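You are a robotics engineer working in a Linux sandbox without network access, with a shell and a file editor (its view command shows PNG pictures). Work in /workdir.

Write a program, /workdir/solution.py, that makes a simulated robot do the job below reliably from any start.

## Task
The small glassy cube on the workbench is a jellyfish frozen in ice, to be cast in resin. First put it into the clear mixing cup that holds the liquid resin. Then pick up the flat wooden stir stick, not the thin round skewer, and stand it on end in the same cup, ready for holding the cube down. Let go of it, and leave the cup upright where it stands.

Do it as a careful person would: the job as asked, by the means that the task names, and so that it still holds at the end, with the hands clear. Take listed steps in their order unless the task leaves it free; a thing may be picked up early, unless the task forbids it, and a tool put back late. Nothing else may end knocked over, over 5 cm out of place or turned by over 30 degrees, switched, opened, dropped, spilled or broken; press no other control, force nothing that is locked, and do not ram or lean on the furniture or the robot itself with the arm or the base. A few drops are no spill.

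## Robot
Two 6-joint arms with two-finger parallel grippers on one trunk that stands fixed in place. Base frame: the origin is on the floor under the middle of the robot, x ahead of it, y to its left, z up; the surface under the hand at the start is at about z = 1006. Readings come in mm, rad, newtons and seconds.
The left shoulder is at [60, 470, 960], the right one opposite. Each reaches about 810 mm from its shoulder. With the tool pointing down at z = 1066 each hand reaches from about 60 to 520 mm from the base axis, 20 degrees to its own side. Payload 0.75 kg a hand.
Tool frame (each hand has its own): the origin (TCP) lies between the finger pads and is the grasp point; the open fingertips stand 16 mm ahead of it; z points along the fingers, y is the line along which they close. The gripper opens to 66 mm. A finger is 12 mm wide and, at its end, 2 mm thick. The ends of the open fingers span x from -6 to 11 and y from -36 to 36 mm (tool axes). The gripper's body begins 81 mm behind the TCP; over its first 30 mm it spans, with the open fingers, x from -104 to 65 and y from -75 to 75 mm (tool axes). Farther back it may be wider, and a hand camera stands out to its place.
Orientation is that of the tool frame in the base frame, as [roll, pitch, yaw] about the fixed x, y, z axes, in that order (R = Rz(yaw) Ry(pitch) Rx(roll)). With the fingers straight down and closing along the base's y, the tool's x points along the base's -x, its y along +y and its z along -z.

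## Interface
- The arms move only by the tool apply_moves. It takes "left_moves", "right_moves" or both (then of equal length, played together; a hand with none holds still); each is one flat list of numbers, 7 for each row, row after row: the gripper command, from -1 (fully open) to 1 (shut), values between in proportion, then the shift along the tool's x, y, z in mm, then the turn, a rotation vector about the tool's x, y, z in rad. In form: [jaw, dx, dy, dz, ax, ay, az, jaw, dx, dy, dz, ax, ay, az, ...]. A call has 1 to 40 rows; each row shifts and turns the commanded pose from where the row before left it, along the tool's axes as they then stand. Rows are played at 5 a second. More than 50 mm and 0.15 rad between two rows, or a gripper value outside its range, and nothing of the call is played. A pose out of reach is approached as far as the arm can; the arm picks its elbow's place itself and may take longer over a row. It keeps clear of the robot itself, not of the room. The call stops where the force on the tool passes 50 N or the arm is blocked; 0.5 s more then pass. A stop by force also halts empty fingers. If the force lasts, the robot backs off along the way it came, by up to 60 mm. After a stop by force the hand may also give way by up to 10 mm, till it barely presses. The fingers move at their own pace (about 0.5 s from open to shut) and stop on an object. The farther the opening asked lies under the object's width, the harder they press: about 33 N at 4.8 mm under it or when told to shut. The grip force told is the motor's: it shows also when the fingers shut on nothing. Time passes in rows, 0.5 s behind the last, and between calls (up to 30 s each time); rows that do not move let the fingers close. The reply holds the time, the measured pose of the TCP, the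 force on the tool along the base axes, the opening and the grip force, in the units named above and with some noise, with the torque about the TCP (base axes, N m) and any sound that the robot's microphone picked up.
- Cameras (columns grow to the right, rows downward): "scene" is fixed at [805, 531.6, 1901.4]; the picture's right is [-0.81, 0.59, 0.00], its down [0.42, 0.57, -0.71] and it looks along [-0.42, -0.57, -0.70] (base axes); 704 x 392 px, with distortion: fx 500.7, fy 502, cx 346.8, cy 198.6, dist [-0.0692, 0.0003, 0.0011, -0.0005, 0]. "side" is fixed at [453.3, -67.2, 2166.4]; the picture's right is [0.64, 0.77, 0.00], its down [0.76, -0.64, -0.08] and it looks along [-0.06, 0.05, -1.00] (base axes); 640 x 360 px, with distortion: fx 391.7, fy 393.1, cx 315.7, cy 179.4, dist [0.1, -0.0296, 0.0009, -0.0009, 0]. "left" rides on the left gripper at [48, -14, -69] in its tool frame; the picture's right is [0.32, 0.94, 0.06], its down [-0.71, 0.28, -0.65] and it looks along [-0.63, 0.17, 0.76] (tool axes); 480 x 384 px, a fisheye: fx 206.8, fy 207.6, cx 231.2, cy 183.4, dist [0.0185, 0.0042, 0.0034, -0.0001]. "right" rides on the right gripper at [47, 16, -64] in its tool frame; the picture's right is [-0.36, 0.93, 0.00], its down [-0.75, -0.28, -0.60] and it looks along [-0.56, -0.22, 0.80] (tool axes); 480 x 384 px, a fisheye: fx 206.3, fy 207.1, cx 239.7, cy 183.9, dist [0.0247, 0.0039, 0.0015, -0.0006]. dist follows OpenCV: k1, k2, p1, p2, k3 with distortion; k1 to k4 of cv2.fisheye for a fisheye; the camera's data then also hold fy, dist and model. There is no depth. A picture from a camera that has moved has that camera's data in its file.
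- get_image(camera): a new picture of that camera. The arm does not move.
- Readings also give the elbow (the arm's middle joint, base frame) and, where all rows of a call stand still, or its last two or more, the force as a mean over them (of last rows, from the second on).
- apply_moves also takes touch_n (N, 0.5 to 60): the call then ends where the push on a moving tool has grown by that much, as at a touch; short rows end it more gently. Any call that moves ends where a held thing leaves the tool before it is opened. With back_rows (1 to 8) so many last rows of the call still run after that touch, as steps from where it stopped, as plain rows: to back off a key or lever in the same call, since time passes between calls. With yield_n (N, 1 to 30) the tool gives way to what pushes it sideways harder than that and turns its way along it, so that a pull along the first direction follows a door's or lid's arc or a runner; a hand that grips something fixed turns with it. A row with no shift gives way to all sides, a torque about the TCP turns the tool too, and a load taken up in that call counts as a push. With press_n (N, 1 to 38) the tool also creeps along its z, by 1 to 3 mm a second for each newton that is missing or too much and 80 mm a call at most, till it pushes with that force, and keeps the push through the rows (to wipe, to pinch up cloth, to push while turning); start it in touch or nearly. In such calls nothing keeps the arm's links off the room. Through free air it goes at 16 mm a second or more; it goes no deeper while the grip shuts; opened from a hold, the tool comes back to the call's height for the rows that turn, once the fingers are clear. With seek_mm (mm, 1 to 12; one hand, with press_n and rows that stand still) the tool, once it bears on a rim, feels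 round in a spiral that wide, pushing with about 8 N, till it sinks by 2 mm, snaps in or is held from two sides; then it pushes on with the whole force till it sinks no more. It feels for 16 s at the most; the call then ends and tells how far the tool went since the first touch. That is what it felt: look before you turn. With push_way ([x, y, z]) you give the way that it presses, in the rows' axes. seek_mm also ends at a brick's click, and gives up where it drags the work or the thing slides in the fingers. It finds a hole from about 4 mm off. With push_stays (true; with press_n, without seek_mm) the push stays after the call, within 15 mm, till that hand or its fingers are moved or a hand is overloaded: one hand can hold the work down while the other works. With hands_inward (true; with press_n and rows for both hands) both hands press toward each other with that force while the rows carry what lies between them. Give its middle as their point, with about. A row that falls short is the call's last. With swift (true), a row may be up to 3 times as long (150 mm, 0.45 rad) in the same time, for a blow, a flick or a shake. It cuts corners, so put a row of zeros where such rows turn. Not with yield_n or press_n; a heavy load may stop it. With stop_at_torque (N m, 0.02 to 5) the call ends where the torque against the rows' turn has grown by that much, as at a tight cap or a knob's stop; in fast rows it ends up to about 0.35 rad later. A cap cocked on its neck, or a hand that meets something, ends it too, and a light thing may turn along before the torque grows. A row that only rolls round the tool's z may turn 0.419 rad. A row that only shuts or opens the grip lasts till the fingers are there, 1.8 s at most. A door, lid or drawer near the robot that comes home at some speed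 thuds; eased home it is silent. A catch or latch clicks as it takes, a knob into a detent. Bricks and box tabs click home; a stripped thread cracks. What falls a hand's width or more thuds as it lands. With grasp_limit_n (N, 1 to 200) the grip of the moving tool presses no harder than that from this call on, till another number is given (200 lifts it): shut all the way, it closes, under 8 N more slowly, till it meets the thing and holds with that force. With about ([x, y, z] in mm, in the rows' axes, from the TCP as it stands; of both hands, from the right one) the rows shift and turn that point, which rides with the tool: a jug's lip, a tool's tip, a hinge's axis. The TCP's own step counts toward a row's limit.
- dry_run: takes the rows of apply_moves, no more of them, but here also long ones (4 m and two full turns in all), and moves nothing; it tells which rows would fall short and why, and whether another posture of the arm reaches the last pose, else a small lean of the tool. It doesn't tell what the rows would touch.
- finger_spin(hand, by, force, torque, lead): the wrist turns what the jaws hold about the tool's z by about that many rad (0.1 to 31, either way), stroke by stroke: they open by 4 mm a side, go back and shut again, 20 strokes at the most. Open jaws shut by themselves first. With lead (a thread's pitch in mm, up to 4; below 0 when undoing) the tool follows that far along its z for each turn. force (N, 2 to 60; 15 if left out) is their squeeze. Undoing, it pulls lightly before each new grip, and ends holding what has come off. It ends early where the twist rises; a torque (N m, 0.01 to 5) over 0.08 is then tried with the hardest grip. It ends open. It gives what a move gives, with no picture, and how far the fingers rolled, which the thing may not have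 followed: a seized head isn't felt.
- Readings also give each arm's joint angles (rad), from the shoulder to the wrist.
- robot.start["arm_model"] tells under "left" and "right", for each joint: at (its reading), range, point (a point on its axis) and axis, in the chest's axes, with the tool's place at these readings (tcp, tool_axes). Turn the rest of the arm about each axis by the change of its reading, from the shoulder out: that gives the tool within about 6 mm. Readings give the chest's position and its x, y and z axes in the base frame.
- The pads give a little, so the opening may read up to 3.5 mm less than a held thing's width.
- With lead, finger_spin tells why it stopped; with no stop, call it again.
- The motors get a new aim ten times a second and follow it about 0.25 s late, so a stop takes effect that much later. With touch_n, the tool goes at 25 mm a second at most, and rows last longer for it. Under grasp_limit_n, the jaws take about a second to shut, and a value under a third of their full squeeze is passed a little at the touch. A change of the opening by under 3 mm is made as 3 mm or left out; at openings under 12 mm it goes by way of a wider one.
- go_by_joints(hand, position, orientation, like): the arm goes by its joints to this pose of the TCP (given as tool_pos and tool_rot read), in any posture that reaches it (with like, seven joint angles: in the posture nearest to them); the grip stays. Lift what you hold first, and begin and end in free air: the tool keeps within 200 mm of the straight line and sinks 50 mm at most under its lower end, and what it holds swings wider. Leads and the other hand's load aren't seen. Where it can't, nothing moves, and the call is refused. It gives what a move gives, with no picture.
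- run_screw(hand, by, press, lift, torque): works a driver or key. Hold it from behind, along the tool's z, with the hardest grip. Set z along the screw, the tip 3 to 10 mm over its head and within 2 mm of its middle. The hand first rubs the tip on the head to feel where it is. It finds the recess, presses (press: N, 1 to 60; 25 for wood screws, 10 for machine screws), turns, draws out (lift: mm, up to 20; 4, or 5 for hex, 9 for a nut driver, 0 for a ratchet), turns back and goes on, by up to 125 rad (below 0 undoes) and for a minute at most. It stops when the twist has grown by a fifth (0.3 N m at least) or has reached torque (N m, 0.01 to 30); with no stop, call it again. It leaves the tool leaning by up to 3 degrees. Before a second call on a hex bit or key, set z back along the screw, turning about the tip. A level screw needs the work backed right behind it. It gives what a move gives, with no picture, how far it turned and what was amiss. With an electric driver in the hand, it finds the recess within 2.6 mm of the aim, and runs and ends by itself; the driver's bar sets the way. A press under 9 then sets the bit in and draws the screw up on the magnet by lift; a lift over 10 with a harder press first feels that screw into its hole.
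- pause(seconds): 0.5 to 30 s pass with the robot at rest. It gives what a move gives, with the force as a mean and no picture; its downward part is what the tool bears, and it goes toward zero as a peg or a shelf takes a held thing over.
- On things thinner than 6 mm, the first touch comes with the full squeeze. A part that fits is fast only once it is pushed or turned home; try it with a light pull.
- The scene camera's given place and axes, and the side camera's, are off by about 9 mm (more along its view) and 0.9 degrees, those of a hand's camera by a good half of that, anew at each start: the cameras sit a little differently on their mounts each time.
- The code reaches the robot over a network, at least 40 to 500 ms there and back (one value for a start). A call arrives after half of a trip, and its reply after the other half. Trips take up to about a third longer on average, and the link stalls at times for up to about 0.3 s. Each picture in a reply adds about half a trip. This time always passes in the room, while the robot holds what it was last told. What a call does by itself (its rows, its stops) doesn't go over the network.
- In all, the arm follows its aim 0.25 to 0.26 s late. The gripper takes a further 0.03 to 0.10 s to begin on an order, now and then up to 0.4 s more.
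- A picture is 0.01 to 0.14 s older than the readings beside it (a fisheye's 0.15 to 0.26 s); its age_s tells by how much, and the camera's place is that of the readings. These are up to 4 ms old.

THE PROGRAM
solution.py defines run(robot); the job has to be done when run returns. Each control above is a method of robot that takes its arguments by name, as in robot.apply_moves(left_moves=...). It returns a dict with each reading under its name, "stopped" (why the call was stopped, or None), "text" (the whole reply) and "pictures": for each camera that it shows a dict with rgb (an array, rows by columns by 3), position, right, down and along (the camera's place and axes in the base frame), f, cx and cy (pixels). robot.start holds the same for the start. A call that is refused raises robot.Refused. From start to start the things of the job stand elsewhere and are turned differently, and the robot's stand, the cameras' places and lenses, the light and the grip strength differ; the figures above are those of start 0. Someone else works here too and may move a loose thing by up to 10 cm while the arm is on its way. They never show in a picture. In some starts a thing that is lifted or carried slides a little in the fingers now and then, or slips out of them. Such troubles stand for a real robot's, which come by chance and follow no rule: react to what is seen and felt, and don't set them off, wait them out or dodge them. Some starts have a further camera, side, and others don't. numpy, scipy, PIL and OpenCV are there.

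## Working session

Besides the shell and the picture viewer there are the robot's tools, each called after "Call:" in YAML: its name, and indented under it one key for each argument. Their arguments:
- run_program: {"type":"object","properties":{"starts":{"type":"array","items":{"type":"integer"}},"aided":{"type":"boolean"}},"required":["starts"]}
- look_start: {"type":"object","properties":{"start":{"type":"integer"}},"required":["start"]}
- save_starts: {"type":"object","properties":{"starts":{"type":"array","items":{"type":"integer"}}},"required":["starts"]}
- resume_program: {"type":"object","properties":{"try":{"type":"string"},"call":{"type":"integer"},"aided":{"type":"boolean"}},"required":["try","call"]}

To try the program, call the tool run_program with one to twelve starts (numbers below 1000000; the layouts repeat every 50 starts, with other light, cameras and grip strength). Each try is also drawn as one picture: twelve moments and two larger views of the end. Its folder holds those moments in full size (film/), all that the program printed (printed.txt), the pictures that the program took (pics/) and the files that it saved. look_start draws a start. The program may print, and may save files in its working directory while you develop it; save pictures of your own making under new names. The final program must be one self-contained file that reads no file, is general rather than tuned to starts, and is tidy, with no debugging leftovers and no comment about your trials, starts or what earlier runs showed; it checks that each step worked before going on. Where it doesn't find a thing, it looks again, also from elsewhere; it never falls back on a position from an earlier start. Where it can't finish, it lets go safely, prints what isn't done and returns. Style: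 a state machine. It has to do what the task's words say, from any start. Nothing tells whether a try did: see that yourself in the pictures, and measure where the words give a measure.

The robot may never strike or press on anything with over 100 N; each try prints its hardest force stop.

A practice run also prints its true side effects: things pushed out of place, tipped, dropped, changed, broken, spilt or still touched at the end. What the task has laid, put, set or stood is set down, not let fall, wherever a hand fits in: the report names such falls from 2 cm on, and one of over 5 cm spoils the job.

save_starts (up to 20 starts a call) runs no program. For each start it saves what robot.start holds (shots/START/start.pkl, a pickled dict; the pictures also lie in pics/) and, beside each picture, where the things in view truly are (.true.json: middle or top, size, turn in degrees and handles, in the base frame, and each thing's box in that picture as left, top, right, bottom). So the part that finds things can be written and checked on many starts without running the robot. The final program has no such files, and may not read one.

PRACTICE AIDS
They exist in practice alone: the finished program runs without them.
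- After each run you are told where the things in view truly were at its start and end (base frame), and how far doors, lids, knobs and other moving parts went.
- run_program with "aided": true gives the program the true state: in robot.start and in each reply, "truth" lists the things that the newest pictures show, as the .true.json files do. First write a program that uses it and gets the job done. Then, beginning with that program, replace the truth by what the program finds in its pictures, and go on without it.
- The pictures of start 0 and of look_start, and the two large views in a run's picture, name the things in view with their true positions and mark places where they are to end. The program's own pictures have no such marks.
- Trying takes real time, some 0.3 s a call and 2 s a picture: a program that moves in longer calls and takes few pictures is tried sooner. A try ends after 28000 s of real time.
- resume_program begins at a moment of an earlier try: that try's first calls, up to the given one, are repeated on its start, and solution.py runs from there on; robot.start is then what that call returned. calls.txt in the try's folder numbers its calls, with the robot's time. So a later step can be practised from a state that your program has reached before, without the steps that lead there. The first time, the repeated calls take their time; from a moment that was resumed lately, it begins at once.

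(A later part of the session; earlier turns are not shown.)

```bash
cd /workdir && ls && wc -l src/*.py
```

```text
build.py
clut.py
data
ed.py
env.sh
fing.pkl
fing1.py
fing2.py
fing3.py
fits
fitstart.py
fixedcams.pkl
geo.py
herr.py
herr2.py
herr3.py
label.py
lay.py
layouts.pkl
lib.py
mont.py
mounts.pkl
moved.py
net.py
nets
ortho.py
outs.sh
pack0.py
pics
pl.py
plantest.py
recs.py
relabel.log
relabel.py
relabel2.log
replay.pkl
replay.py
repsum.py
runs
scenes.pkl
shape0.py
shapes.py
shots
sol_dev.py
solution.py
src
src_bak1
src_bak2
src_bak3
src_bak4
start0
still.py
summ.py
tl.py
train.py
train1.log
train2.log
v
vlog.py
vnet.py
vplan.py
vroom.py
when.py
   124 src/a_base.py
   207 src/b_arm.py
    38 src/c0_shapes.py
   164 src/c1_view.py
   425 src/c2_scene.py
   375 src/d_plan.py
   367 src/e_job.py
    64 src/kin0.py
   132 src/t_collect.py
   104 src/t_log.py
    27 src/t_truth.py
  2027 total
```

```bash
cd /workdir && cat src/d_plan.py
```

```text
# ---------------------------------------------------------------- planning

Grasp = namedtuple("Grasp", "cost arm pose opening")
Delivery = namedtuple("Delivery", "cost poses")

CUBE_RELEASE = 7.0     # by how much the fingers open inside the cup
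STICK_RELEASE = 45.0   # how wide they open to let the stick go
DRAG_OPENING = 4.0     # how far apart they stand on top of it


class Planner:
    """Chooses grasps, ways into the cup and ways between them for the estimated scene."""

    def __init__(self, scene, arms):
        self.scene, self.arms = scene, arms
        self.random = np.random.default_rng(0)

    def ceiling(self):
        """A height above the things in the working area, where the stick may be standing."""
        standing = self.scene.place["stick"] in ("cup", None)
        return self.scene.bench + (self.scene.size("stick")[0] if standing else 1.08 * self.scene.size("cup")[2])

    def thing_points(self, name, pose):
        half = self.scene.size(name) / 2 - (2.0 if name == "cube" else 0.0)   # its edges are round
        return transform(pose, box_points(-half, half, 22))

    def gap_to_vessel(self, name, points, hollow=False):
        width, _, height = self.scene.size(name)
        offset = points - self.scene.pose(name)[:3, 3]
        radius, z = np.hypot(offset[:, 0], offset[:, 1]), offset[:, 2] + height / 2
        foot, rim = np.array([TAPER[name] * width / 2, 0]), np.array([width / 2, height])
        wall = distance_to_segment(np.c_[radius, z], foot, rim)
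        inside = radius < np.interp(z, [0, height], [foot[0], rim[0]])
        return np.where(inside, wall - CUP_WALL if hollow else np.maximum(z - height, -wall), wall).min()

    def gap(self, points, target=None, into_cup=False):
        """The least distance from the points to anything on the bench but the target."""
        gaps = [self.scene.clutter.distance(points, self.scene.bench).min()]
        for name, place in self.scene.place.items():
            if place != "bench" or name == target:
                continue
            if name in TAPER:
                gaps.append(self.gap_to_vessel(name, points, hollow=into_cup and name == "cup"))
            else:
                local = np.abs(transform(np.linalg.inv(self.scene.pose(name)), points))
                gaps.append(np.linalg.norm(np.maximum(local - self.scene.size(name) / 2, 0), axis=1).min())
        return min(gaps)

    def within_reach(self, arm, pose, pivot=np.zeros(3), margin=0.7):
        """The pose, swung outward about a point of the tool until the arm reaches it."""
        centre = transform(pose, pivot)
        axis = unit(np.cross(pose[:3, 2], (centre - arm.shoulder) * [1, 1, 0]))
        for angle in np.arange(0, 1.2, 0.05):
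            axes = turn(angle * axis) @ pose[:3, :3]
            swung = frame(centre - axes @ pivot, axes)
            if arm.joints_for(swung, margin) is not None:
                return swung
        return None

    def raised(self, arm, pose, points):
        """A reachable pose over the given one, with all these points of the tool above the things."""
        inward = unit((arm.shoulder - pose[:3, 3]) * [1, 1, 0])
        for back in (0, 40, 80, 130, 200):
            goal = shifted(pose, back * inward)
            for _ in range(4):
                missing = self.ceiling() + 25 - transform(goal, points)[:, 2].min()
                goal = self.within_reach(arm, shifted(goal, max(missing, 0) * UP))
                if goal is None or np.linalg.norm(turn_between(pose, goal)) > 0.5 + back / 300:
                    break
                if missing < 1:
                    return goal
        raise StepFailed(f"the {arm.name} hand cannot get above the things")

    def step_up(self, arm, points):
        """Poses for the next stage of a lift: a sidestep away from what is near, and the rise."""
        pose = arm.pose
        in_cup = self.scene.place["cup"] and np.hypot(*(pose - self.scene.pose("cup"))[:2, 3]) < 45

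        def gap_on_way(low, high, parts):
            swept = [transform(low + part * (high - low), points) for part in parts]
            return self.gap(np.vstack(swept), into_cup=in_cup)

        top = self.raised(arm, pose, points)
        if gap_on_way(pose, top, np.linspace(0.05, 1, 10)) > 12:
            return pose, top
        lowest = transform(pose, points)[:, 2].min() - self.scene.bench
        wanted = np.interp(lowest, [0, 40], [6, 16])
        across = unit(pose[:3, 1] * [1, 1, 0])
        steps = sorted((np.linalg.norm([0.4 * ahead, side, 60 * angle]), ahead, side, angle)
                       for ahead in range(-60, 61, 15) for side in range(-15, 16, 5)
                       for angle in np.arange(-3, 4) * 0.04)
        least, best = np.inf, (pose, top)
        for effort, ahead, side, angle in itertools.takewhile(lambda step: step[0] < least, steps):
            aside = displaced(pose, np.r_[ahead * np.cross(across, UP) + side * across, angle * UP])
            above = self.within_reach(arm, shifted(aside, 45 * UP), margin=0.2)
            if above is not None and arm.joints_for(aside, -0.1) is not None:
                cost = effort + 5 * max(wanted - gap_on_way(aside, above, (0.15, 0.6, 1)), 0)
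                if cost < least:
                    least, best = cost, (aside, above)
        return best

    def route(self, arm, goal, points):
        """Commanded poses that take the hand and its load to goal, above everything."""
        first, last = arm.inverse(arm.aim)[0], arm.joints_for(goal, 0)
        if last is None:
            raise StepFailed(f"a pose is out of the {arm.name} arm's reach")
        others = [transform(a.pose, np.array([0, 0, -100.0])) for a in self.arms.values() if a is not arm]

        def room(joints):
            world = transform(arm.pose_at(joints), points)
            return np.array([world[:, 2].min() - self.ceiling(),
                             world[:, 0].min() - arm.shoulder[0],
                             distance_to_segment(world, arm.shoulder, arm.elbow(joints)).min() - 60,
                             *(np.linalg.norm(world - hand, axis=1).min() - 150 for hand in others)])

        ways = [np.array([first, last])]
        for spread in np.linspace(0.1, 1.0, 200):
            detour = spread * self.random.normal([0, -0.4, 0, 0, 0, 0], [0.2, 0.3, 0.4, 0.8, 0.6, 0.8])
            shares = (0.5,) if len(ways) % 2 else (0.15, 0.85)
            vias = [np.clip(first + share * (last - first) + detour,
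                            arm.low + [0, 0, 0.5, 0.15, 0.25, 0.15], arm.high - 0.15) for share in shares]
            ways.append(np.array([first, *vias, last]))
        at_first, at_last = room(first), room(last)
        for way in sorted(ways, key=lambda w: np.linalg.norm(np.diff(w, axis=0), axis=1).sum()):
            marks = np.r_[0, np.cumsum(np.linalg.norm(np.diff(way, axis=0), axis=1))]
            along = np.linspace(0, marks[-1], 41)
            path = np.transpose([np.interp(along, marks, column) for column in way.T])
            if all((room(joints) > np.minimum(np.minimum(at_first + 20 * gone, 40),
                                              at_last + 20 * (marks[-1] - gone)) - 4).all()
                   for joints, gone in zip(path, along)):
                return self.paced(arm, path)
        raise StepFailed(f"no free way for the {arm.name} arm")

    @staticmethod
    def paced(arm, path):
        """Poses along a path of joints, a row apart."""
        poses = [arm.forward(joints) for joints in path]
        effort = [max(np.linalg.norm((b - a)[:3, 3]) / 34, np.linalg.norm(turn_between(a, b)) / 0.12,
                      np.abs(change).max() / 0.15, 1e-6)
                  for a, b, change in zip(poses, poses[1:], np.diff(path, axis=0))]
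        marks = np.r_[0, np.cumsum(effort)]
        along = marks[-1] * eased(int(marks[-1]) + 1)
        return [arm.forward(joints) for joints in np.transpose([np.interp(along, marks, c) for c in path.T])]

    def lookout(self, arm):
        """A pose high on the arm's own side, clear of the work, from which its camera sees the work."""
        target = np.array([arm.shoulder[0] + 450, 0, self.scene.bench])
        if self.scene.place["cup"]:
            target = self.scene.pose("cup")[:3, 3] + [-40, 60 * arm.side, 0]
        for inward in (0, 40, 80):
            height = np.clip(self.scene.bench + 330 - arm.shoulder[2], 180, 340)
            position = arm.shoulder + [220 - inward, -arm.side * (120 - inward), height]
            sight = target - position
            tilt = np.clip(np.arctan2(np.hypot(*sight[:2]), -sight[2]) - 0.1, 0.3, 1.1)
            axes = tool_axes(np.clip(heading_of(sight), -1.7, 1.7), tilt)
            pose = self.within_reach(arm, frame(position, axes))
            if pose is not None:
                return pose
        raise StepFailed(f"the {arm.name} hand has no place to look from")

    def viewpoint(self, arm, spot):
        """A pose from which the hand's camera looks steeply down on a spot."""
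        axes = tool_axes(heading_of(spot - arm.shoulder), 0.25)
        position = spot - axes @ (arm.bracket[:3, 3] + [-50, 0, 260])
        return self.raised(arm, frame(position, axes), arm.hand_points())

    def view_of_cup(self, arm, entry, points):
        """A pose near the entry from which the camera sees the rim past the fingers and their load."""
        rim = self.scene.pose("cup")[:3, 3] + self.scene.size("cup")[2] / 2 * UP
        camera_on_top = entry[2, 0] > 0
        ahead = level(heading_of(np.cross(entry[:3, 1], UP)) + np.pi * camera_on_top)
        clear_sight = -0.05 if camera_on_top else 0.25   # from the tool's z toward the fingers
        options = []
        for back, dip, rise in itertools.product(range(0, 330, 15), np.arange(0, 1.0, 0.12), (25, 55)):
            pose = frame(entry[:3, 3] - back * ahead, turn(dip * np.cross(UP, ahead)) @ entry[:3, :3])
            pose = shifted(pose, (self.ceiling() + rise - transform(pose, points)[:, 2].min()) * UP)
            sight = transform(np.linalg.inv(pose), rim) - arm.bracket[:3, 3]
            off_axis = abs(np.arctan2(-sight[0], sight[2]) - clear_sight)
            if arm.joints_for(pose) is not None:
                options.append((1500 * max(off_axis - 0.15, 0) + back + 300 * dip + rise, pose))
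        return cheapest(options)[1] if options else entry

    def cube_grasps(self, arm, pose):
        """Across two faces, the fingertips a little above the middle."""
        size = self.scene.size("cube")
        for quarter, tilt in itertools.product(range(4), np.arange(-0.2, 1.0, 0.08)):
            heading = heading_of(pose[:, 0]) + quarter * np.pi / 2
            axes = tool_axes(heading, tilt)
            pinch = pose[:3, 3] + 0.1 * size[2] * UP + 4 * level(heading)
            yield Grasp(12 * abs(tilt - 0.4), arm, frame(pinch - axes @ FINGERTIP, axes), FULL_OPENING)

    def stick_grasps(self, arm, pose):
        """Across the edges near an end, the fingertips on the bench, the hand leaning out over that end."""
        length, width, _ = self.scene.size("stick")
        for end, inset, tilt, cant in itertools.product((1, -1), (10, 14, 19, 24, 29, 34),
                                                        np.arange(0.2, 0.7, 0.08), (0, -0.03, 0.03)):
            heading = heading_of(end * pose[:, 0])
            axes = turn(cant * level(heading)) @ tool_axes(heading, tilt)
            pinch = pose[:3, 3] - (length / 2 - inset) * end * pose[:3, 0]
            height = pinch[2] - self.scene.bench
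            cost = 25 * abs(tilt - 0.52) + 0.06 * (inset - 22) ** 2 + 800 * abs(cant) + height
            yield Grasp(cost, arm, frame(pinch - height * UP - axes @ FINGERTIP_EDGE, axes), width + 13)

    def grasps(self, arm, name, pose, margin=1.0, like=None):
        """The arm's grasps of a thing lying at pose, the best first; one like an earlier choice is favoured."""
        options = []
        for grasp in (self.cube_grasps if name == "cube" else self.stick_grasps)(arm, pose):
            joints = arm.joints_for(grasp.pose, margin)
            if joints is None or arm.joints_for(shifted(grasp.pose, 30 * UP), 0) is None:
                continue
            hand = arm.hand_points(grasp.opening)
            points = transform(grasp.pose, hand)
            gap = min(self.gap(np.vstack([points, points + 30 * UP]), name),
                      points[hand[:, 2] < -30, 2].min() - self.scene.bench - 8)
            if gap > -4:
                crowding = 2.0 * max(10 - gap, 0) + 6.0 * max(3 - gap, 0)
                change = min(0.3 * separation(like.pose, grasp.pose), 30) if like else 0
                twist = 3 * abs(joints[5]) + abs(joints[3])
                options.append(grasp._replace(cost=grasp.cost + crowding + change + twist))
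        return sorted(options, key=lambda grasp: grasp.cost)

    def cube_delivery(self, arm, held, margin):
        """Entry and release poses that bring the cube as far down to the resin as the hand fits."""
        cup, height = self.scene.pose("cup")[:3, 3], self.scene.size("cup")[2]
        floating = cup + (FLOATING_HEIGHT - 0.5) * height * UP
        points = np.vstack([arm.hand_points(self.scene.size("cube")[0] + CUBE_RELEASE),
                            self.thing_points("cube", held)])
        upright = held[:3, np.argmax(np.abs(held[2, :3]))]
        level_tilt = np.arctan(upright[0] / upright[2])
        options = sorted((drop + 9 * abs(tilt - level_tilt) + 5 * abs(swing) + 0.2 * abs(ahead), drop, tilt, swing, ahead)
                         for drop in range(12, 49, 3) for tilt in np.arange(0.05, 1.25, 0.07)
                         for swing in (0, -0.4, 0.4) for ahead in (-4, 0, 4, 8, 12))
        for cost, drop, tilt, swing, ahead in options:
            heading = heading_of(cup - arm.shoulder) + swing
            axes = tool_axes(heading, tilt)
            release = frame(floating + drop * UP + ahead * level(heading) - axes @ held[:3, 3], axes)
            if arm.joints_for(release, margin) is None:
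                continue
            world = transform(release, points)
            if self.gap(world, "cube", into_cup=True) < 3 + margin:
                continue
            rise = self.scene.bench + height + 16 - world[:, 2].min()
            entry = self.within_reach(arm, shifted(release, rise * UP), held[:3, 3], margin)
            if entry is not None and np.linalg.norm(turn_between(entry, release)) < 0.45:
                return Delivery(cost, [entry, release])
        return None

    def stick_delivery(self, arm, held, margin):
        """Poses that take the stick's free end down the cup's near wall, as upright as the reach allows."""
        cup = self.scene.pose("cup")[:3, 3]
        width, _, height = self.scene.size("cup")
        down = held[:3, 0] * np.sign(held[:3, 0] @ (held[:3, 3] - FINGERTIP))
        foot = held[:3, 3] + self.scene.size("stick")[0] / 2 * down
        across = unit(np.cross(down, np.cross([0, 1, 0], down)))
        in_tool = np.transpose([np.cross(across, down), across, down])
        rim = width / 2 - CUP_WALL - self.scene.size("stick")[2] / 2
        # The foot's depth under the rim, and how far inside the rim the stick passes.
        stations = [(-24, rim - 9), (13, rim - 13), (17, 5), (45, 5), (85, 5), (height - CUP_FLOOR, 5)]
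        options = []
        for swing in np.arange(-1.2, 1.21, 0.1):
            heading = heading_of(cup - arm.shoulder) + swing
            poses, leans, postures = [], [], []
            for depth, inset in stations:
                for lean in np.arange(0.1, 0.62, 0.03):
                    axes = tool_axes(heading, lean) @ turn(np.pi * UP) @ in_tool.T
                    ahead = inset - rim + max(depth, 0) * np.tan(lean)
                    pose = frame(cup + ahead * level(heading) + (height / 2 - depth) * UP - axes @ foot, axes)
                    joints = arm.joints_for(pose, margin)
                    if joints is not None and ahead < TAPER["cup"] * rim - 12.5:
                        poses.append(pose), leans.append(lean), postures.append(joints)
                        break
            if len(poses) < len(stations) or np.abs(np.diff(postures, axis=0)).max() > 0.6:
                continue
            gap = self.gap(transform(poses[-1], arm.hand_points(STICK_RELEASE)), "stick")
            bend = min(joints[4] for joints in postures)
            if gap > 4:
                travel = np.abs(postures[0] - arm.inverse(arm.aim)[0]).sum()
                options.append(Delivery(60 * np.mean(leans[1:]) + 3 * abs(swing) + 40 * max(0.5 - bend, 0)
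                                        + 1.5 * max(18 - gap, 0) + 1.5 * travel, poses))
        return cheapest(options)

    def delivery(self, arm, name, held, margin=1.0):
        """How this arm gets a thing into the cup; held is the thing's pose in the tool frame."""
        return (self.cube_delivery if name == "cube" else self.stick_delivery)(arm, held, margin)

    def direct_grasp(self, name, pose, margin=1.0, like=None):
        """The best grasp from which the same arm also gets the thing into the cup, or None."""
        options = []
        for arm in self.arms.values():
            for grasp in self.grasps(arm, name, pose, margin, like)[:3]:
                delivery = self.delivery(arm, name, np.linalg.solve(grasp.pose, pose), margin)
                if delivery:
                    options.append(grasp._replace(cost=grasp.cost + delivery.cost))
        return cheapest(options)

    def choose_grasp(self, name, like=None):
        """A direct grasp of a thing; failing that, any that lets it be passed on; or None."""
        pose = self.scene.pose(name)
        margins = (0.6, 0.0) if like else (1.0, 0.3)
        for margin in margins:
            if grasp := self.direct_grasp(name, pose, margin, like):
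                return grasp
        for margin in margins:
            if options := [g for arm in self.arms.values() for g in self.grasps(arm, name, pose, margin, like)]:
                return cheapest(options)
        return None

    def touches(self, arm, spot):
        """Poses in which the arm's shut fingertips rest on a spot."""
        hand, angles = arm.hand_points(DRAG_OPENING), np.linspace(-1.6, 1.6, 5)
        for swing, tilt, roll in itertools.product(angles, (0.15, 0.4, 0.65), angles):
            axes = tool_axes(heading_of(spot - arm.shoulder) + swing, tilt) @ turn((roll + swing) * UP)
            pose = self.within_reach(arm, frame(spot - axes @ FINGERTIP, axes), FINGERTIP, 1.5)
            if pose is not None:
                pose = shifted(pose, (spot[2] - transform(pose, hand)[:, 2].min()) * UP)
                points = transform(pose, hand)
                if min(self.gap(points, "stick"), points[hand[:, 2] < -30, 2].min() - spot[2] - 8) > 3:
                    yield pose

    def strokes(self, offset):
        """Free strokes of fingertips that rest on the stick this far from its middle, and where they leave it."""
        pose, length = self.scene.pose("stick"), self.scene.size("stick")[0]
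        least_gap = min(self.gap(self.thing_points("stick", pose), "stick") - 3, 0)
        for way, heading in itertools.product((35, 70), np.arange(12) * np.pi / 6):
            ahead, aside, _ = stroke = way * level(heading)
            # The stick trails the fingertips as a cart does its drawbar.
            swing = turn(np.arctan2(offset * aside, length ** 2 / 14 + offset * (offset + ahead / 2)) * UP)
            after = pose @ frame([offset, 0, 0] + stroke - offset * swing[:, 0], swing)
            gap = self.gap(np.vstack([self.thing_points("stick", p) for p in (after, (pose + after) / 2)]), "stick")
            if gap > least_gap:
                yield 0.2 * way + 3 * max(3 - gap, 0), pose[:3, :3] @ stroke, after

    def stick_drag(self):
        """An arm, a pose and a stroke by which fingertips draw the stick to where it can be gripped."""
        pose, (length, _, height) = self.scene.pose("stick"), self.scene.size("stick")
        options = []
        for arm, offset in itertools.product(self.arms.values(), np.linspace(-0.4, 0.4, 5) * length):
            starts = list(self.touches(arm, transform(pose, np.array([offset, 0, height / 2]))))
            hand = arm.hand_points(DRAG_OPENING)
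            for cost, stroke, after in self.strokes(offset) if starts else ():
                grasps = self.grasps(arm, "stick", after, 2.0)
                cost += (grasps[0].cost + 60 / np.sqrt(len(grasps)) if grasps
                         else np.linalg.norm(after[:3, 3] - arm.shoulder))
                for start in starts:
                    gap = min(self.gap(transform(start, hand) + part * stroke, "stick") for part in (0, 0.5, 1))
                    if gap > 3 and arm.joints_for(shifted(start, stroke)) is not None:
                        options.append((cost + 3 * max(15 - gap, 0) + 30 * start[2, 2], arm, start, stroke))
        if not options:
            raise StepFailed("no hand reaches the stick")
        return cheapest(options)[1:]

    def resting_pose(self, arm, name, held):
        """A hand pose that lays the thing on a bare spot, if possible one from which it can be delivered."""
        middle = np.mean([a.shoulder for a in self.arms.values()], axis=0)
        facing = heading_of(np.cross(np.linalg.inv(held)[:3, 1], UP))   # of the hand, in the thing's frame
        size = self.scene.size(name)
        half = size * [0.5, 0.5, 0] + [15, 15, 0]
        options = []
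        for x, y, swing in itertools.product(range(200, 560, 25), range(-350, 351, 25), (0, 0.35, 0.7)):
            spot = np.array([middle[0] + x, middle[1] + y, self.scene.bench + size[2] / 2])
            pose = frame(spot, turn((heading_of(spot - arm.shoulder) - arm.side * swing - facing) * UP))
            hand, footprint = pose @ np.linalg.inv(held), transform(pose, box_points(-half, half, 20))
            if arm.joints_for(hand) is None or not self.scene.on_bench(footprint):
                continue
            gap = self.gap(np.vstack([transform(hand, arm.hand_points()), footprint]), name)
            if gap > 8:
                farthest = max(np.linalg.norm(spot - a.shoulder) for a in self.arms.values())
                options.append((farthest + 3 * max(40 - gap, 0), pose, hand))
        options.sort(key=lambda option: option[0])
        for _, pose, hand in options[:15]:
            if self.direct_grasp(name, pose):
                return hand
        return options[0][2] if options else None
```

```bash
cd /workdir && cat src/e_job.py
```

```text
# ---------------------------------------------------------------- the state machine

class State(enum.Enum):
    SURVEY = enum.auto()
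    SEARCH = enum.auto()
    CHOOSE = enum.auto()
    DRAG = enum.auto()
    APPROACH = enum.auto()
    GRIP = enum.auto()
    LIFT = enum.auto()
    CARRY = enum.auto()
    INSERT = enum.auto()
    RETREAT = enum.auto()
    WATCH = enum.auto()
    VERIFY = enum.auto()
    SET_DOWN = enum.auto()
    RECOVER = enum.auto()
    WITHDRAW = enum.auto()
    END = enum.auto()


class Job:
    """For each state, the method of its name does one step, checks it and returns the next state."""

    GOALS = {"cube": "put the cube into the cup", "stick": "stand the stir stick in the cup"}
    HOVER_HEIGHTS = {"cube": (85, 42), "stick": (75, 28)}
    GRIP_TOLERANCES = {"cube": (5.0, 0.15), "stick": (2.2, 0.045)}   # sideways and askew
    MOST_PLANS = 14
    MOST_FAILURES = 8
    CALM_TIME = 15.0        # s without a change, after which the cup's contents count as at rest
    LONGEST_WATCH = 480.0   # s

    def __init__(self, robot):
        self.robot = robot
        self.arms = {name: Arm(robot, name) for name in ("left", "right")}
        self.cameras = list(robot.start["pictures"])
        self.segmenter = Segmenter()
        self.scene = Scene(self.arms, self.cameras)
        self.planner = Planner(self.scene, self.arms)
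        self.to_do = list(self.GOALS)
        self.arm = self.arms["right"]   # the one at work
        self.time = robot.start["t"]
        self.grasp = self.delivery = None
        self.plans = self.failures = 0

    def run(self):
        state = State.SURVEY
        while state is not State.END:
            try:
                state = getattr(self, state.name.lower())()
            except (StepFailed, self.robot.Refused) as trouble:
                print(f"{state.name} failed: {trouble}")
                self.failures += 1
                state = State.RECOVER if self.failures < 2 * self.MOST_FAILURES else State.END
        for name, goal in self.GOALS.items():
            print("Not done:" if name in self.to_do else "Done:", goal)

    # ---- sensing

    @property
    def thing(self):
        return self.to_do[0]

    def rest(self, seconds=0.5):
        reply = self.robot.pause(seconds=seconds)
        self.time = reply["t"]
        for arm in self.arms.values():
            arm.take(reply)

    def picture(self, camera):
        return self.robot.get_image(camera=camera)["pictures"][camera]

    def cup_picture(self, camera):
        """The part of a fixed camera's picture that shows the cup, grey and smoothed."""
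        picture = self.picture(camera)
        corners = transform(self.scene.pose("cup"), 1.2 * SHAPES["cup"] * self.scene.size("cup"))
        pixels = Lens(picture).project(transform(np.linalg.inv(camera_pose(picture)), corners))
        patch = cv2.getRectSubPix(np.float32(picture["rgb"].mean(2)), np.int32(np.ptp(pixels, axis=0)),
                                  pixels.mean(0))
        return cv2.GaussianBlur(patch, (0, 0), 1.0)

    def look(self):
        """Take pictures and tell which things they show. The working hand's camera has the last word."""
        self.rest()
        cameras = sorted(self.cameras, key=lambda name: (name in self.arms, name == self.arm.name))
        pictures = {name: self.picture(name) for name in cameras}
        return self.scene.observe([View(name, picture, self.segmenter.masks(picture["rgb"]))
                                   for name, picture in pictures.items()])

    def look_at(self, name):
        if name not in self.look() or self.scene.place[name] != "bench" or not self.scene.place["cup"]:
            raise StepFailed(f"the {name} or the cup is no longer where it was")

    def all_found(self):
        return self.scene.place["cup"] and self.scene.place[self.thing]

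    def load(self, arm):
        return next((name for name, place in self.scene.place.items() if place == arm.name), None)

    def holding(self):
        """Whether the shut fingers stand about as far apart as their load is wide."""
        name = self.load(self.arm)
        return name and 0.65 < (self.arm.opening + PAD_GIVE) / self.scene.size(name)[1] < 1.5

    def check_hold(self):
        if not self.holding():
            raise StepFailed(f"the {self.thing} is not in the fingers")

    # ---- moving about

    def points(self, arm):
        """Points on the hand and on its load, in the tool frame."""
        name, hand = self.load(arm), arm.hand_points(arm.opening)
        return np.vstack([hand, self.planner.thing_points(name, self.scene.held(name))]) if name else hand

    def rise(self, arm):
        """Lift the hand and its load above everything."""
        for _ in range(8):
            if transform(arm.pose, self.points(arm))[:, 2].min() > self.planner.ceiling() - 3:
                break
            aside, above = self.planner.step_up(arm, self.points(arm))
            arm.settle(aside, 2.5, 8)
            arm.close_in(above, 16)

    def travel(self, arm, goal):
        self.rise(arm)
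        arm.play(self.planner.route(arm, goal, self.points(arm)))

    def hover(self, pose, height):
        above = self.planner.within_reach(self.arm, shifted(pose, height * UP), FINGERTIP, margin=0)
        if above is None:
            raise StepFailed(f"the way down is out of the {self.arm.name} arm's reach")
        self.arm.line(above)
        self.arm.settle(above, height / 20, height / 4)

    def lower(self, pose):
        """Bring the hand down to pose; for the flat stick, until it feels the bench."""
        if self.thing == "cube":
            self.arm.settle(pose, 2, 3)
        else:
            self.arm.touch_down(pose)

    def park(self, arm):
        lookout = self.planner.lookout(arm)
        if separation(arm.pose, lookout) > 35:
            self.travel(arm, lookout)

    def engage(self, arm):
        """Let this arm work while the other one keeps clear and watches."""
        self.park(next(other for other in self.arms.values() if other is not arm))
        self.arm = arm

    def go_above(self, pose):
        self.travel(self.arm, self.planner.raised(self.arm, pose, self.points(self.arm)))

    def inspect(self, spot):
        self.engage(min(self.arms.values(), key=lambda arm: np.linalg.norm(spot - arm.shoulder)))
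        self.travel(self.arm, self.planner.viewpoint(self.arm, spot))
        self.look()

    def refine_grasp(self):
        """Look and plan the grasp again. Tells whether the hand can go on from where it is."""
        self.look_at(self.thing)
        old, new = self.grasp, self.planner.choose_grasp(self.thing, like=self.grasp)
        self.grasp = new
        return new and new.arm is old.arm and separation(new.pose, old.pose) < 45

    def plan_delivery(self):
        plans = (self.planner.delivery(self.arm, self.thing, self.scene.held(self.thing), margin)
                 for margin in (0.8, 0.4, 0.0))
        self.delivery = next(filter(None, plans), None)
        return self.delivery

    # ---- the states

    def survey(self):
        """Look at the bench from both sides."""
        self.withdraw()
        self.look()
        return State.CHOOSE if self.all_found() else State.SEARCH

    def search(self):
        """Look closely into the cup and over the bench, part by part."""
        spots = [self.scene.pose("cup")[:3, 3]] if self.scene.place["cup"] else []
        spots += [np.array([arm.shoulder[0] + ahead, arm.shoulder[1] - arm.side * inward, self.scene.bench])
                  for arm in self.arms.values() for ahead, inward in ((300, 380), (480, 330), (550, 0), (300, 0))]
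        for spot in spots:
            self.inspect(spot)
            if self.all_found():
                return State.CHOOSE
        print(f"The {self.thing if self.scene.place['cup'] else 'cup'} is nowhere to be seen.")
        return State.WITHDRAW

    def choose(self):
        """Tick off what is seen to be in the cup, and choose a hand and a grasp for the next thing."""
        self.to_do = [name for name in self.GOALS if self.scene.place[name] != "cup"]
        self.plans += 1
        if not self.to_do or self.plans > self.MOST_PLANS or self.failures >= self.MOST_FAILURES:
            return State.WITHDRAW
        if not self.all_found():
            return State.SURVEY
        self.grasp = self.planner.choose_grasp(self.thing)
        if not self.grasp:
            self.inspect(self.scene.pose(self.thing)[:3, 3])
            self.look_at(self.thing)
            self.grasp = self.planner.choose_grasp(self.thing)
        if not self.grasp and self.thing == "cube":
            raise StepFailed("no hand reaches the cube")
        return State.APPROACH if self.grasp else State.DRAG

    def drag(self):
        """Draw the stick into reach with the fingertips."""
        arm, first, stroke = self.planner.stick_drag()
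        planned = self.scene.pose("stick")
        self.engage(arm)
        arm.open_to(DRAG_OPENING)
        self.go_above(first)
        for height in (30, 0):
            self.look_at("stick")
            if separation(planned, self.scene.pose("stick")) > 20:
                return State.CHOOSE
            start = self.scene.pose("stick") @ np.linalg.solve(planned, first)
            if height:
                self.hover(start, height)
        arm.touch_down(start)
        arm.wipe(stroke)
        arm.lift_off()
        self.rise(arm)
        self.look_at("stick")
        return State.CHOOSE

    def approach(self):
        """Come down over the thing in stages, correcting the grasp by a look at each."""
        self.engage(self.grasp.arm)
        self.go_above(self.grasp.pose)
        self.arm.open_to(self.grasp.opening)
        for height in self.HOVER_HEIGHTS[self.thing]:
            if not self.refine_grasp():
                return State.CHOOSE
            self.hover(self.grasp.pose, height)
        return State.GRIP if self.refine_grasp() else State.CHOOSE

    def grip(self):
        """Put the fingers round the thing, see that it lies squarely between them, and shut them."""
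        arm, (sideways, askew) = self.arm, self.GRIP_TOLERANCES[self.thing]
        for _ in range(3):
            arm.settle(shifted(self.grasp.pose, self.HOVER_HEIGHTS[self.thing][-1] * UP), sideways / 2, 14)
            self.lower(self.grasp.pose)
            if not self.refine_grasp():
                return State.CHOOSE
            miss = np.linalg.solve(self.grasp.pose, arm.pose)
            skew = np.cross(self.grasp.pose[:3, 1], arm.pose[:3, 1])[2]
            if abs(transform(miss, FINGERTIP)[1]) < sideways and abs(skew) < askew:
                break
        self.scene.grip(self.thing, arm)
        arm.shut()
        self.check_hold()
        return State.LIFT

    def lift(self):
        """Take the thing up, and see how it lies in the fingers."""
        self.arm.lift_off()
        self.rise(self.arm)
        self.check_hold()
        self.look()
        return State.CARRY if self.scene.place["cup"] and self.plan_delivery() else State.SET_DOWN

    def carry(self):
        """Bring the thing over the cup, looking on the way and there, as either may have shifted."""
        arm = self.arm
        self.travel(arm, self.planner.view_of_cup(arm, self.delivery.poses[0], self.points(arm)))
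        for attempt in range(4):
            self.check_hold()
            if "cup" not in self.look():
                raise StepFailed("the cup does not show")
            if not self.plan_delivery():
                return State.SET_DOWN
            entry = self.delivery.poses[0]
            if attempt and separation(arm.pose, entry) < 25:
                break
            self.travel(arm, entry)
            arm.settle(entry, 3, 6)
        return State.INSERT

    def insert(self):
        """Lower the thing into the cup, let go of it and back out."""
        arm, (entry, *stations) = self.arm, self.delivery.poses
        arm.settle(entry, 1.5, 6)
        for pose in stations:
            self.check_hold()
            arm.creep(pose)
        arm.settle(stations[-1], 3, 4)
        self.check_hold()
        self.scene.release(self.thing)
        if self.thing == "cube":
            arm.open_to(arm.opening + CUBE_RELEASE + 1)
            arm.line(entry, 10)
        else:
            arm.open_to(STICK_RELEASE)
            arm.nudge(30 * UP - 45 * arm.pose[:3, 2], 10)
        return State.RETREAT

    def retreat(self):
        """Take the hand out of the way."""
        self.rise(self.arm)
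        self.arm.open_to(FULL_OPENING)
        if self.thing == "cube":
            return State.VERIFY
        self.park(self.arm)
        return State.WATCH

    def watch(self):
        """The stick leans on the floating cube and may set it bobbing: wait until both are at rest."""
        self.rest()
        cameras = [name for name in self.cameras if name not in self.arms]
        before = [self.cup_picture(camera) for camera in cameras]
        first = last_change = self.time
        while self.time < min(last_change + self.CALM_TIME, first + self.LONGEST_WATCH):
            self.rest(2.0)
            now = [self.cup_picture(camera) for camera in cameras]
            if any(map(differ, before, now)):
                last_change = self.time
            before = now
        return State.VERIFY

    def verify(self):
        """Find anew what should be in the cup, be it there or elsewhere."""
        for name in self.GOALS:
            if self.scene.place[name] == "cup":
                self.scene.place[name] = None
        self.look()
        return State.CHOOSE

    def set_down(self):
        """Lay the thing on the bench: for the other hand, for a better grasp, or to give up."""
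        arm, name = self.arm, self.thing
        pose = self.planner.resting_pose(arm, name, self.scene.held(name))
        if pose is None:
            pose = self.grasp.pose
        self.go_above(pose)
        self.hover(pose, 30)
        self.lower(shifted(pose, -2 * UP))
        arm.open_to(self.grasp.opening)
        self.scene.place[name] = None
        return State.SURVEY

    def recover(self):
        """After a failed step, go on with the load if it is still held; else free the hand and look anew."""
        self.rest()
        if self.holding():
            return State.LIFT if self.failures < self.MOST_FAILURES else State.SET_DOWN
        if name := self.load(self.arm):
            self.scene.lose(name)
            self.arm.open_to(self.arm.opening + 12)
        if self.to_do and self.scene.place[self.thing] == "cup":
            return State.RETREAT
        return State.SURVEY if self.to_do and self.failures < self.MOST_FAILURES else State.WITHDRAW

    def withdraw(self):
        """Take both hands clear of the work."""
        self.park(self.arm)
        self.engage(self.arm)
        return State.END


def run(robot):
    Job(robot).run()
```

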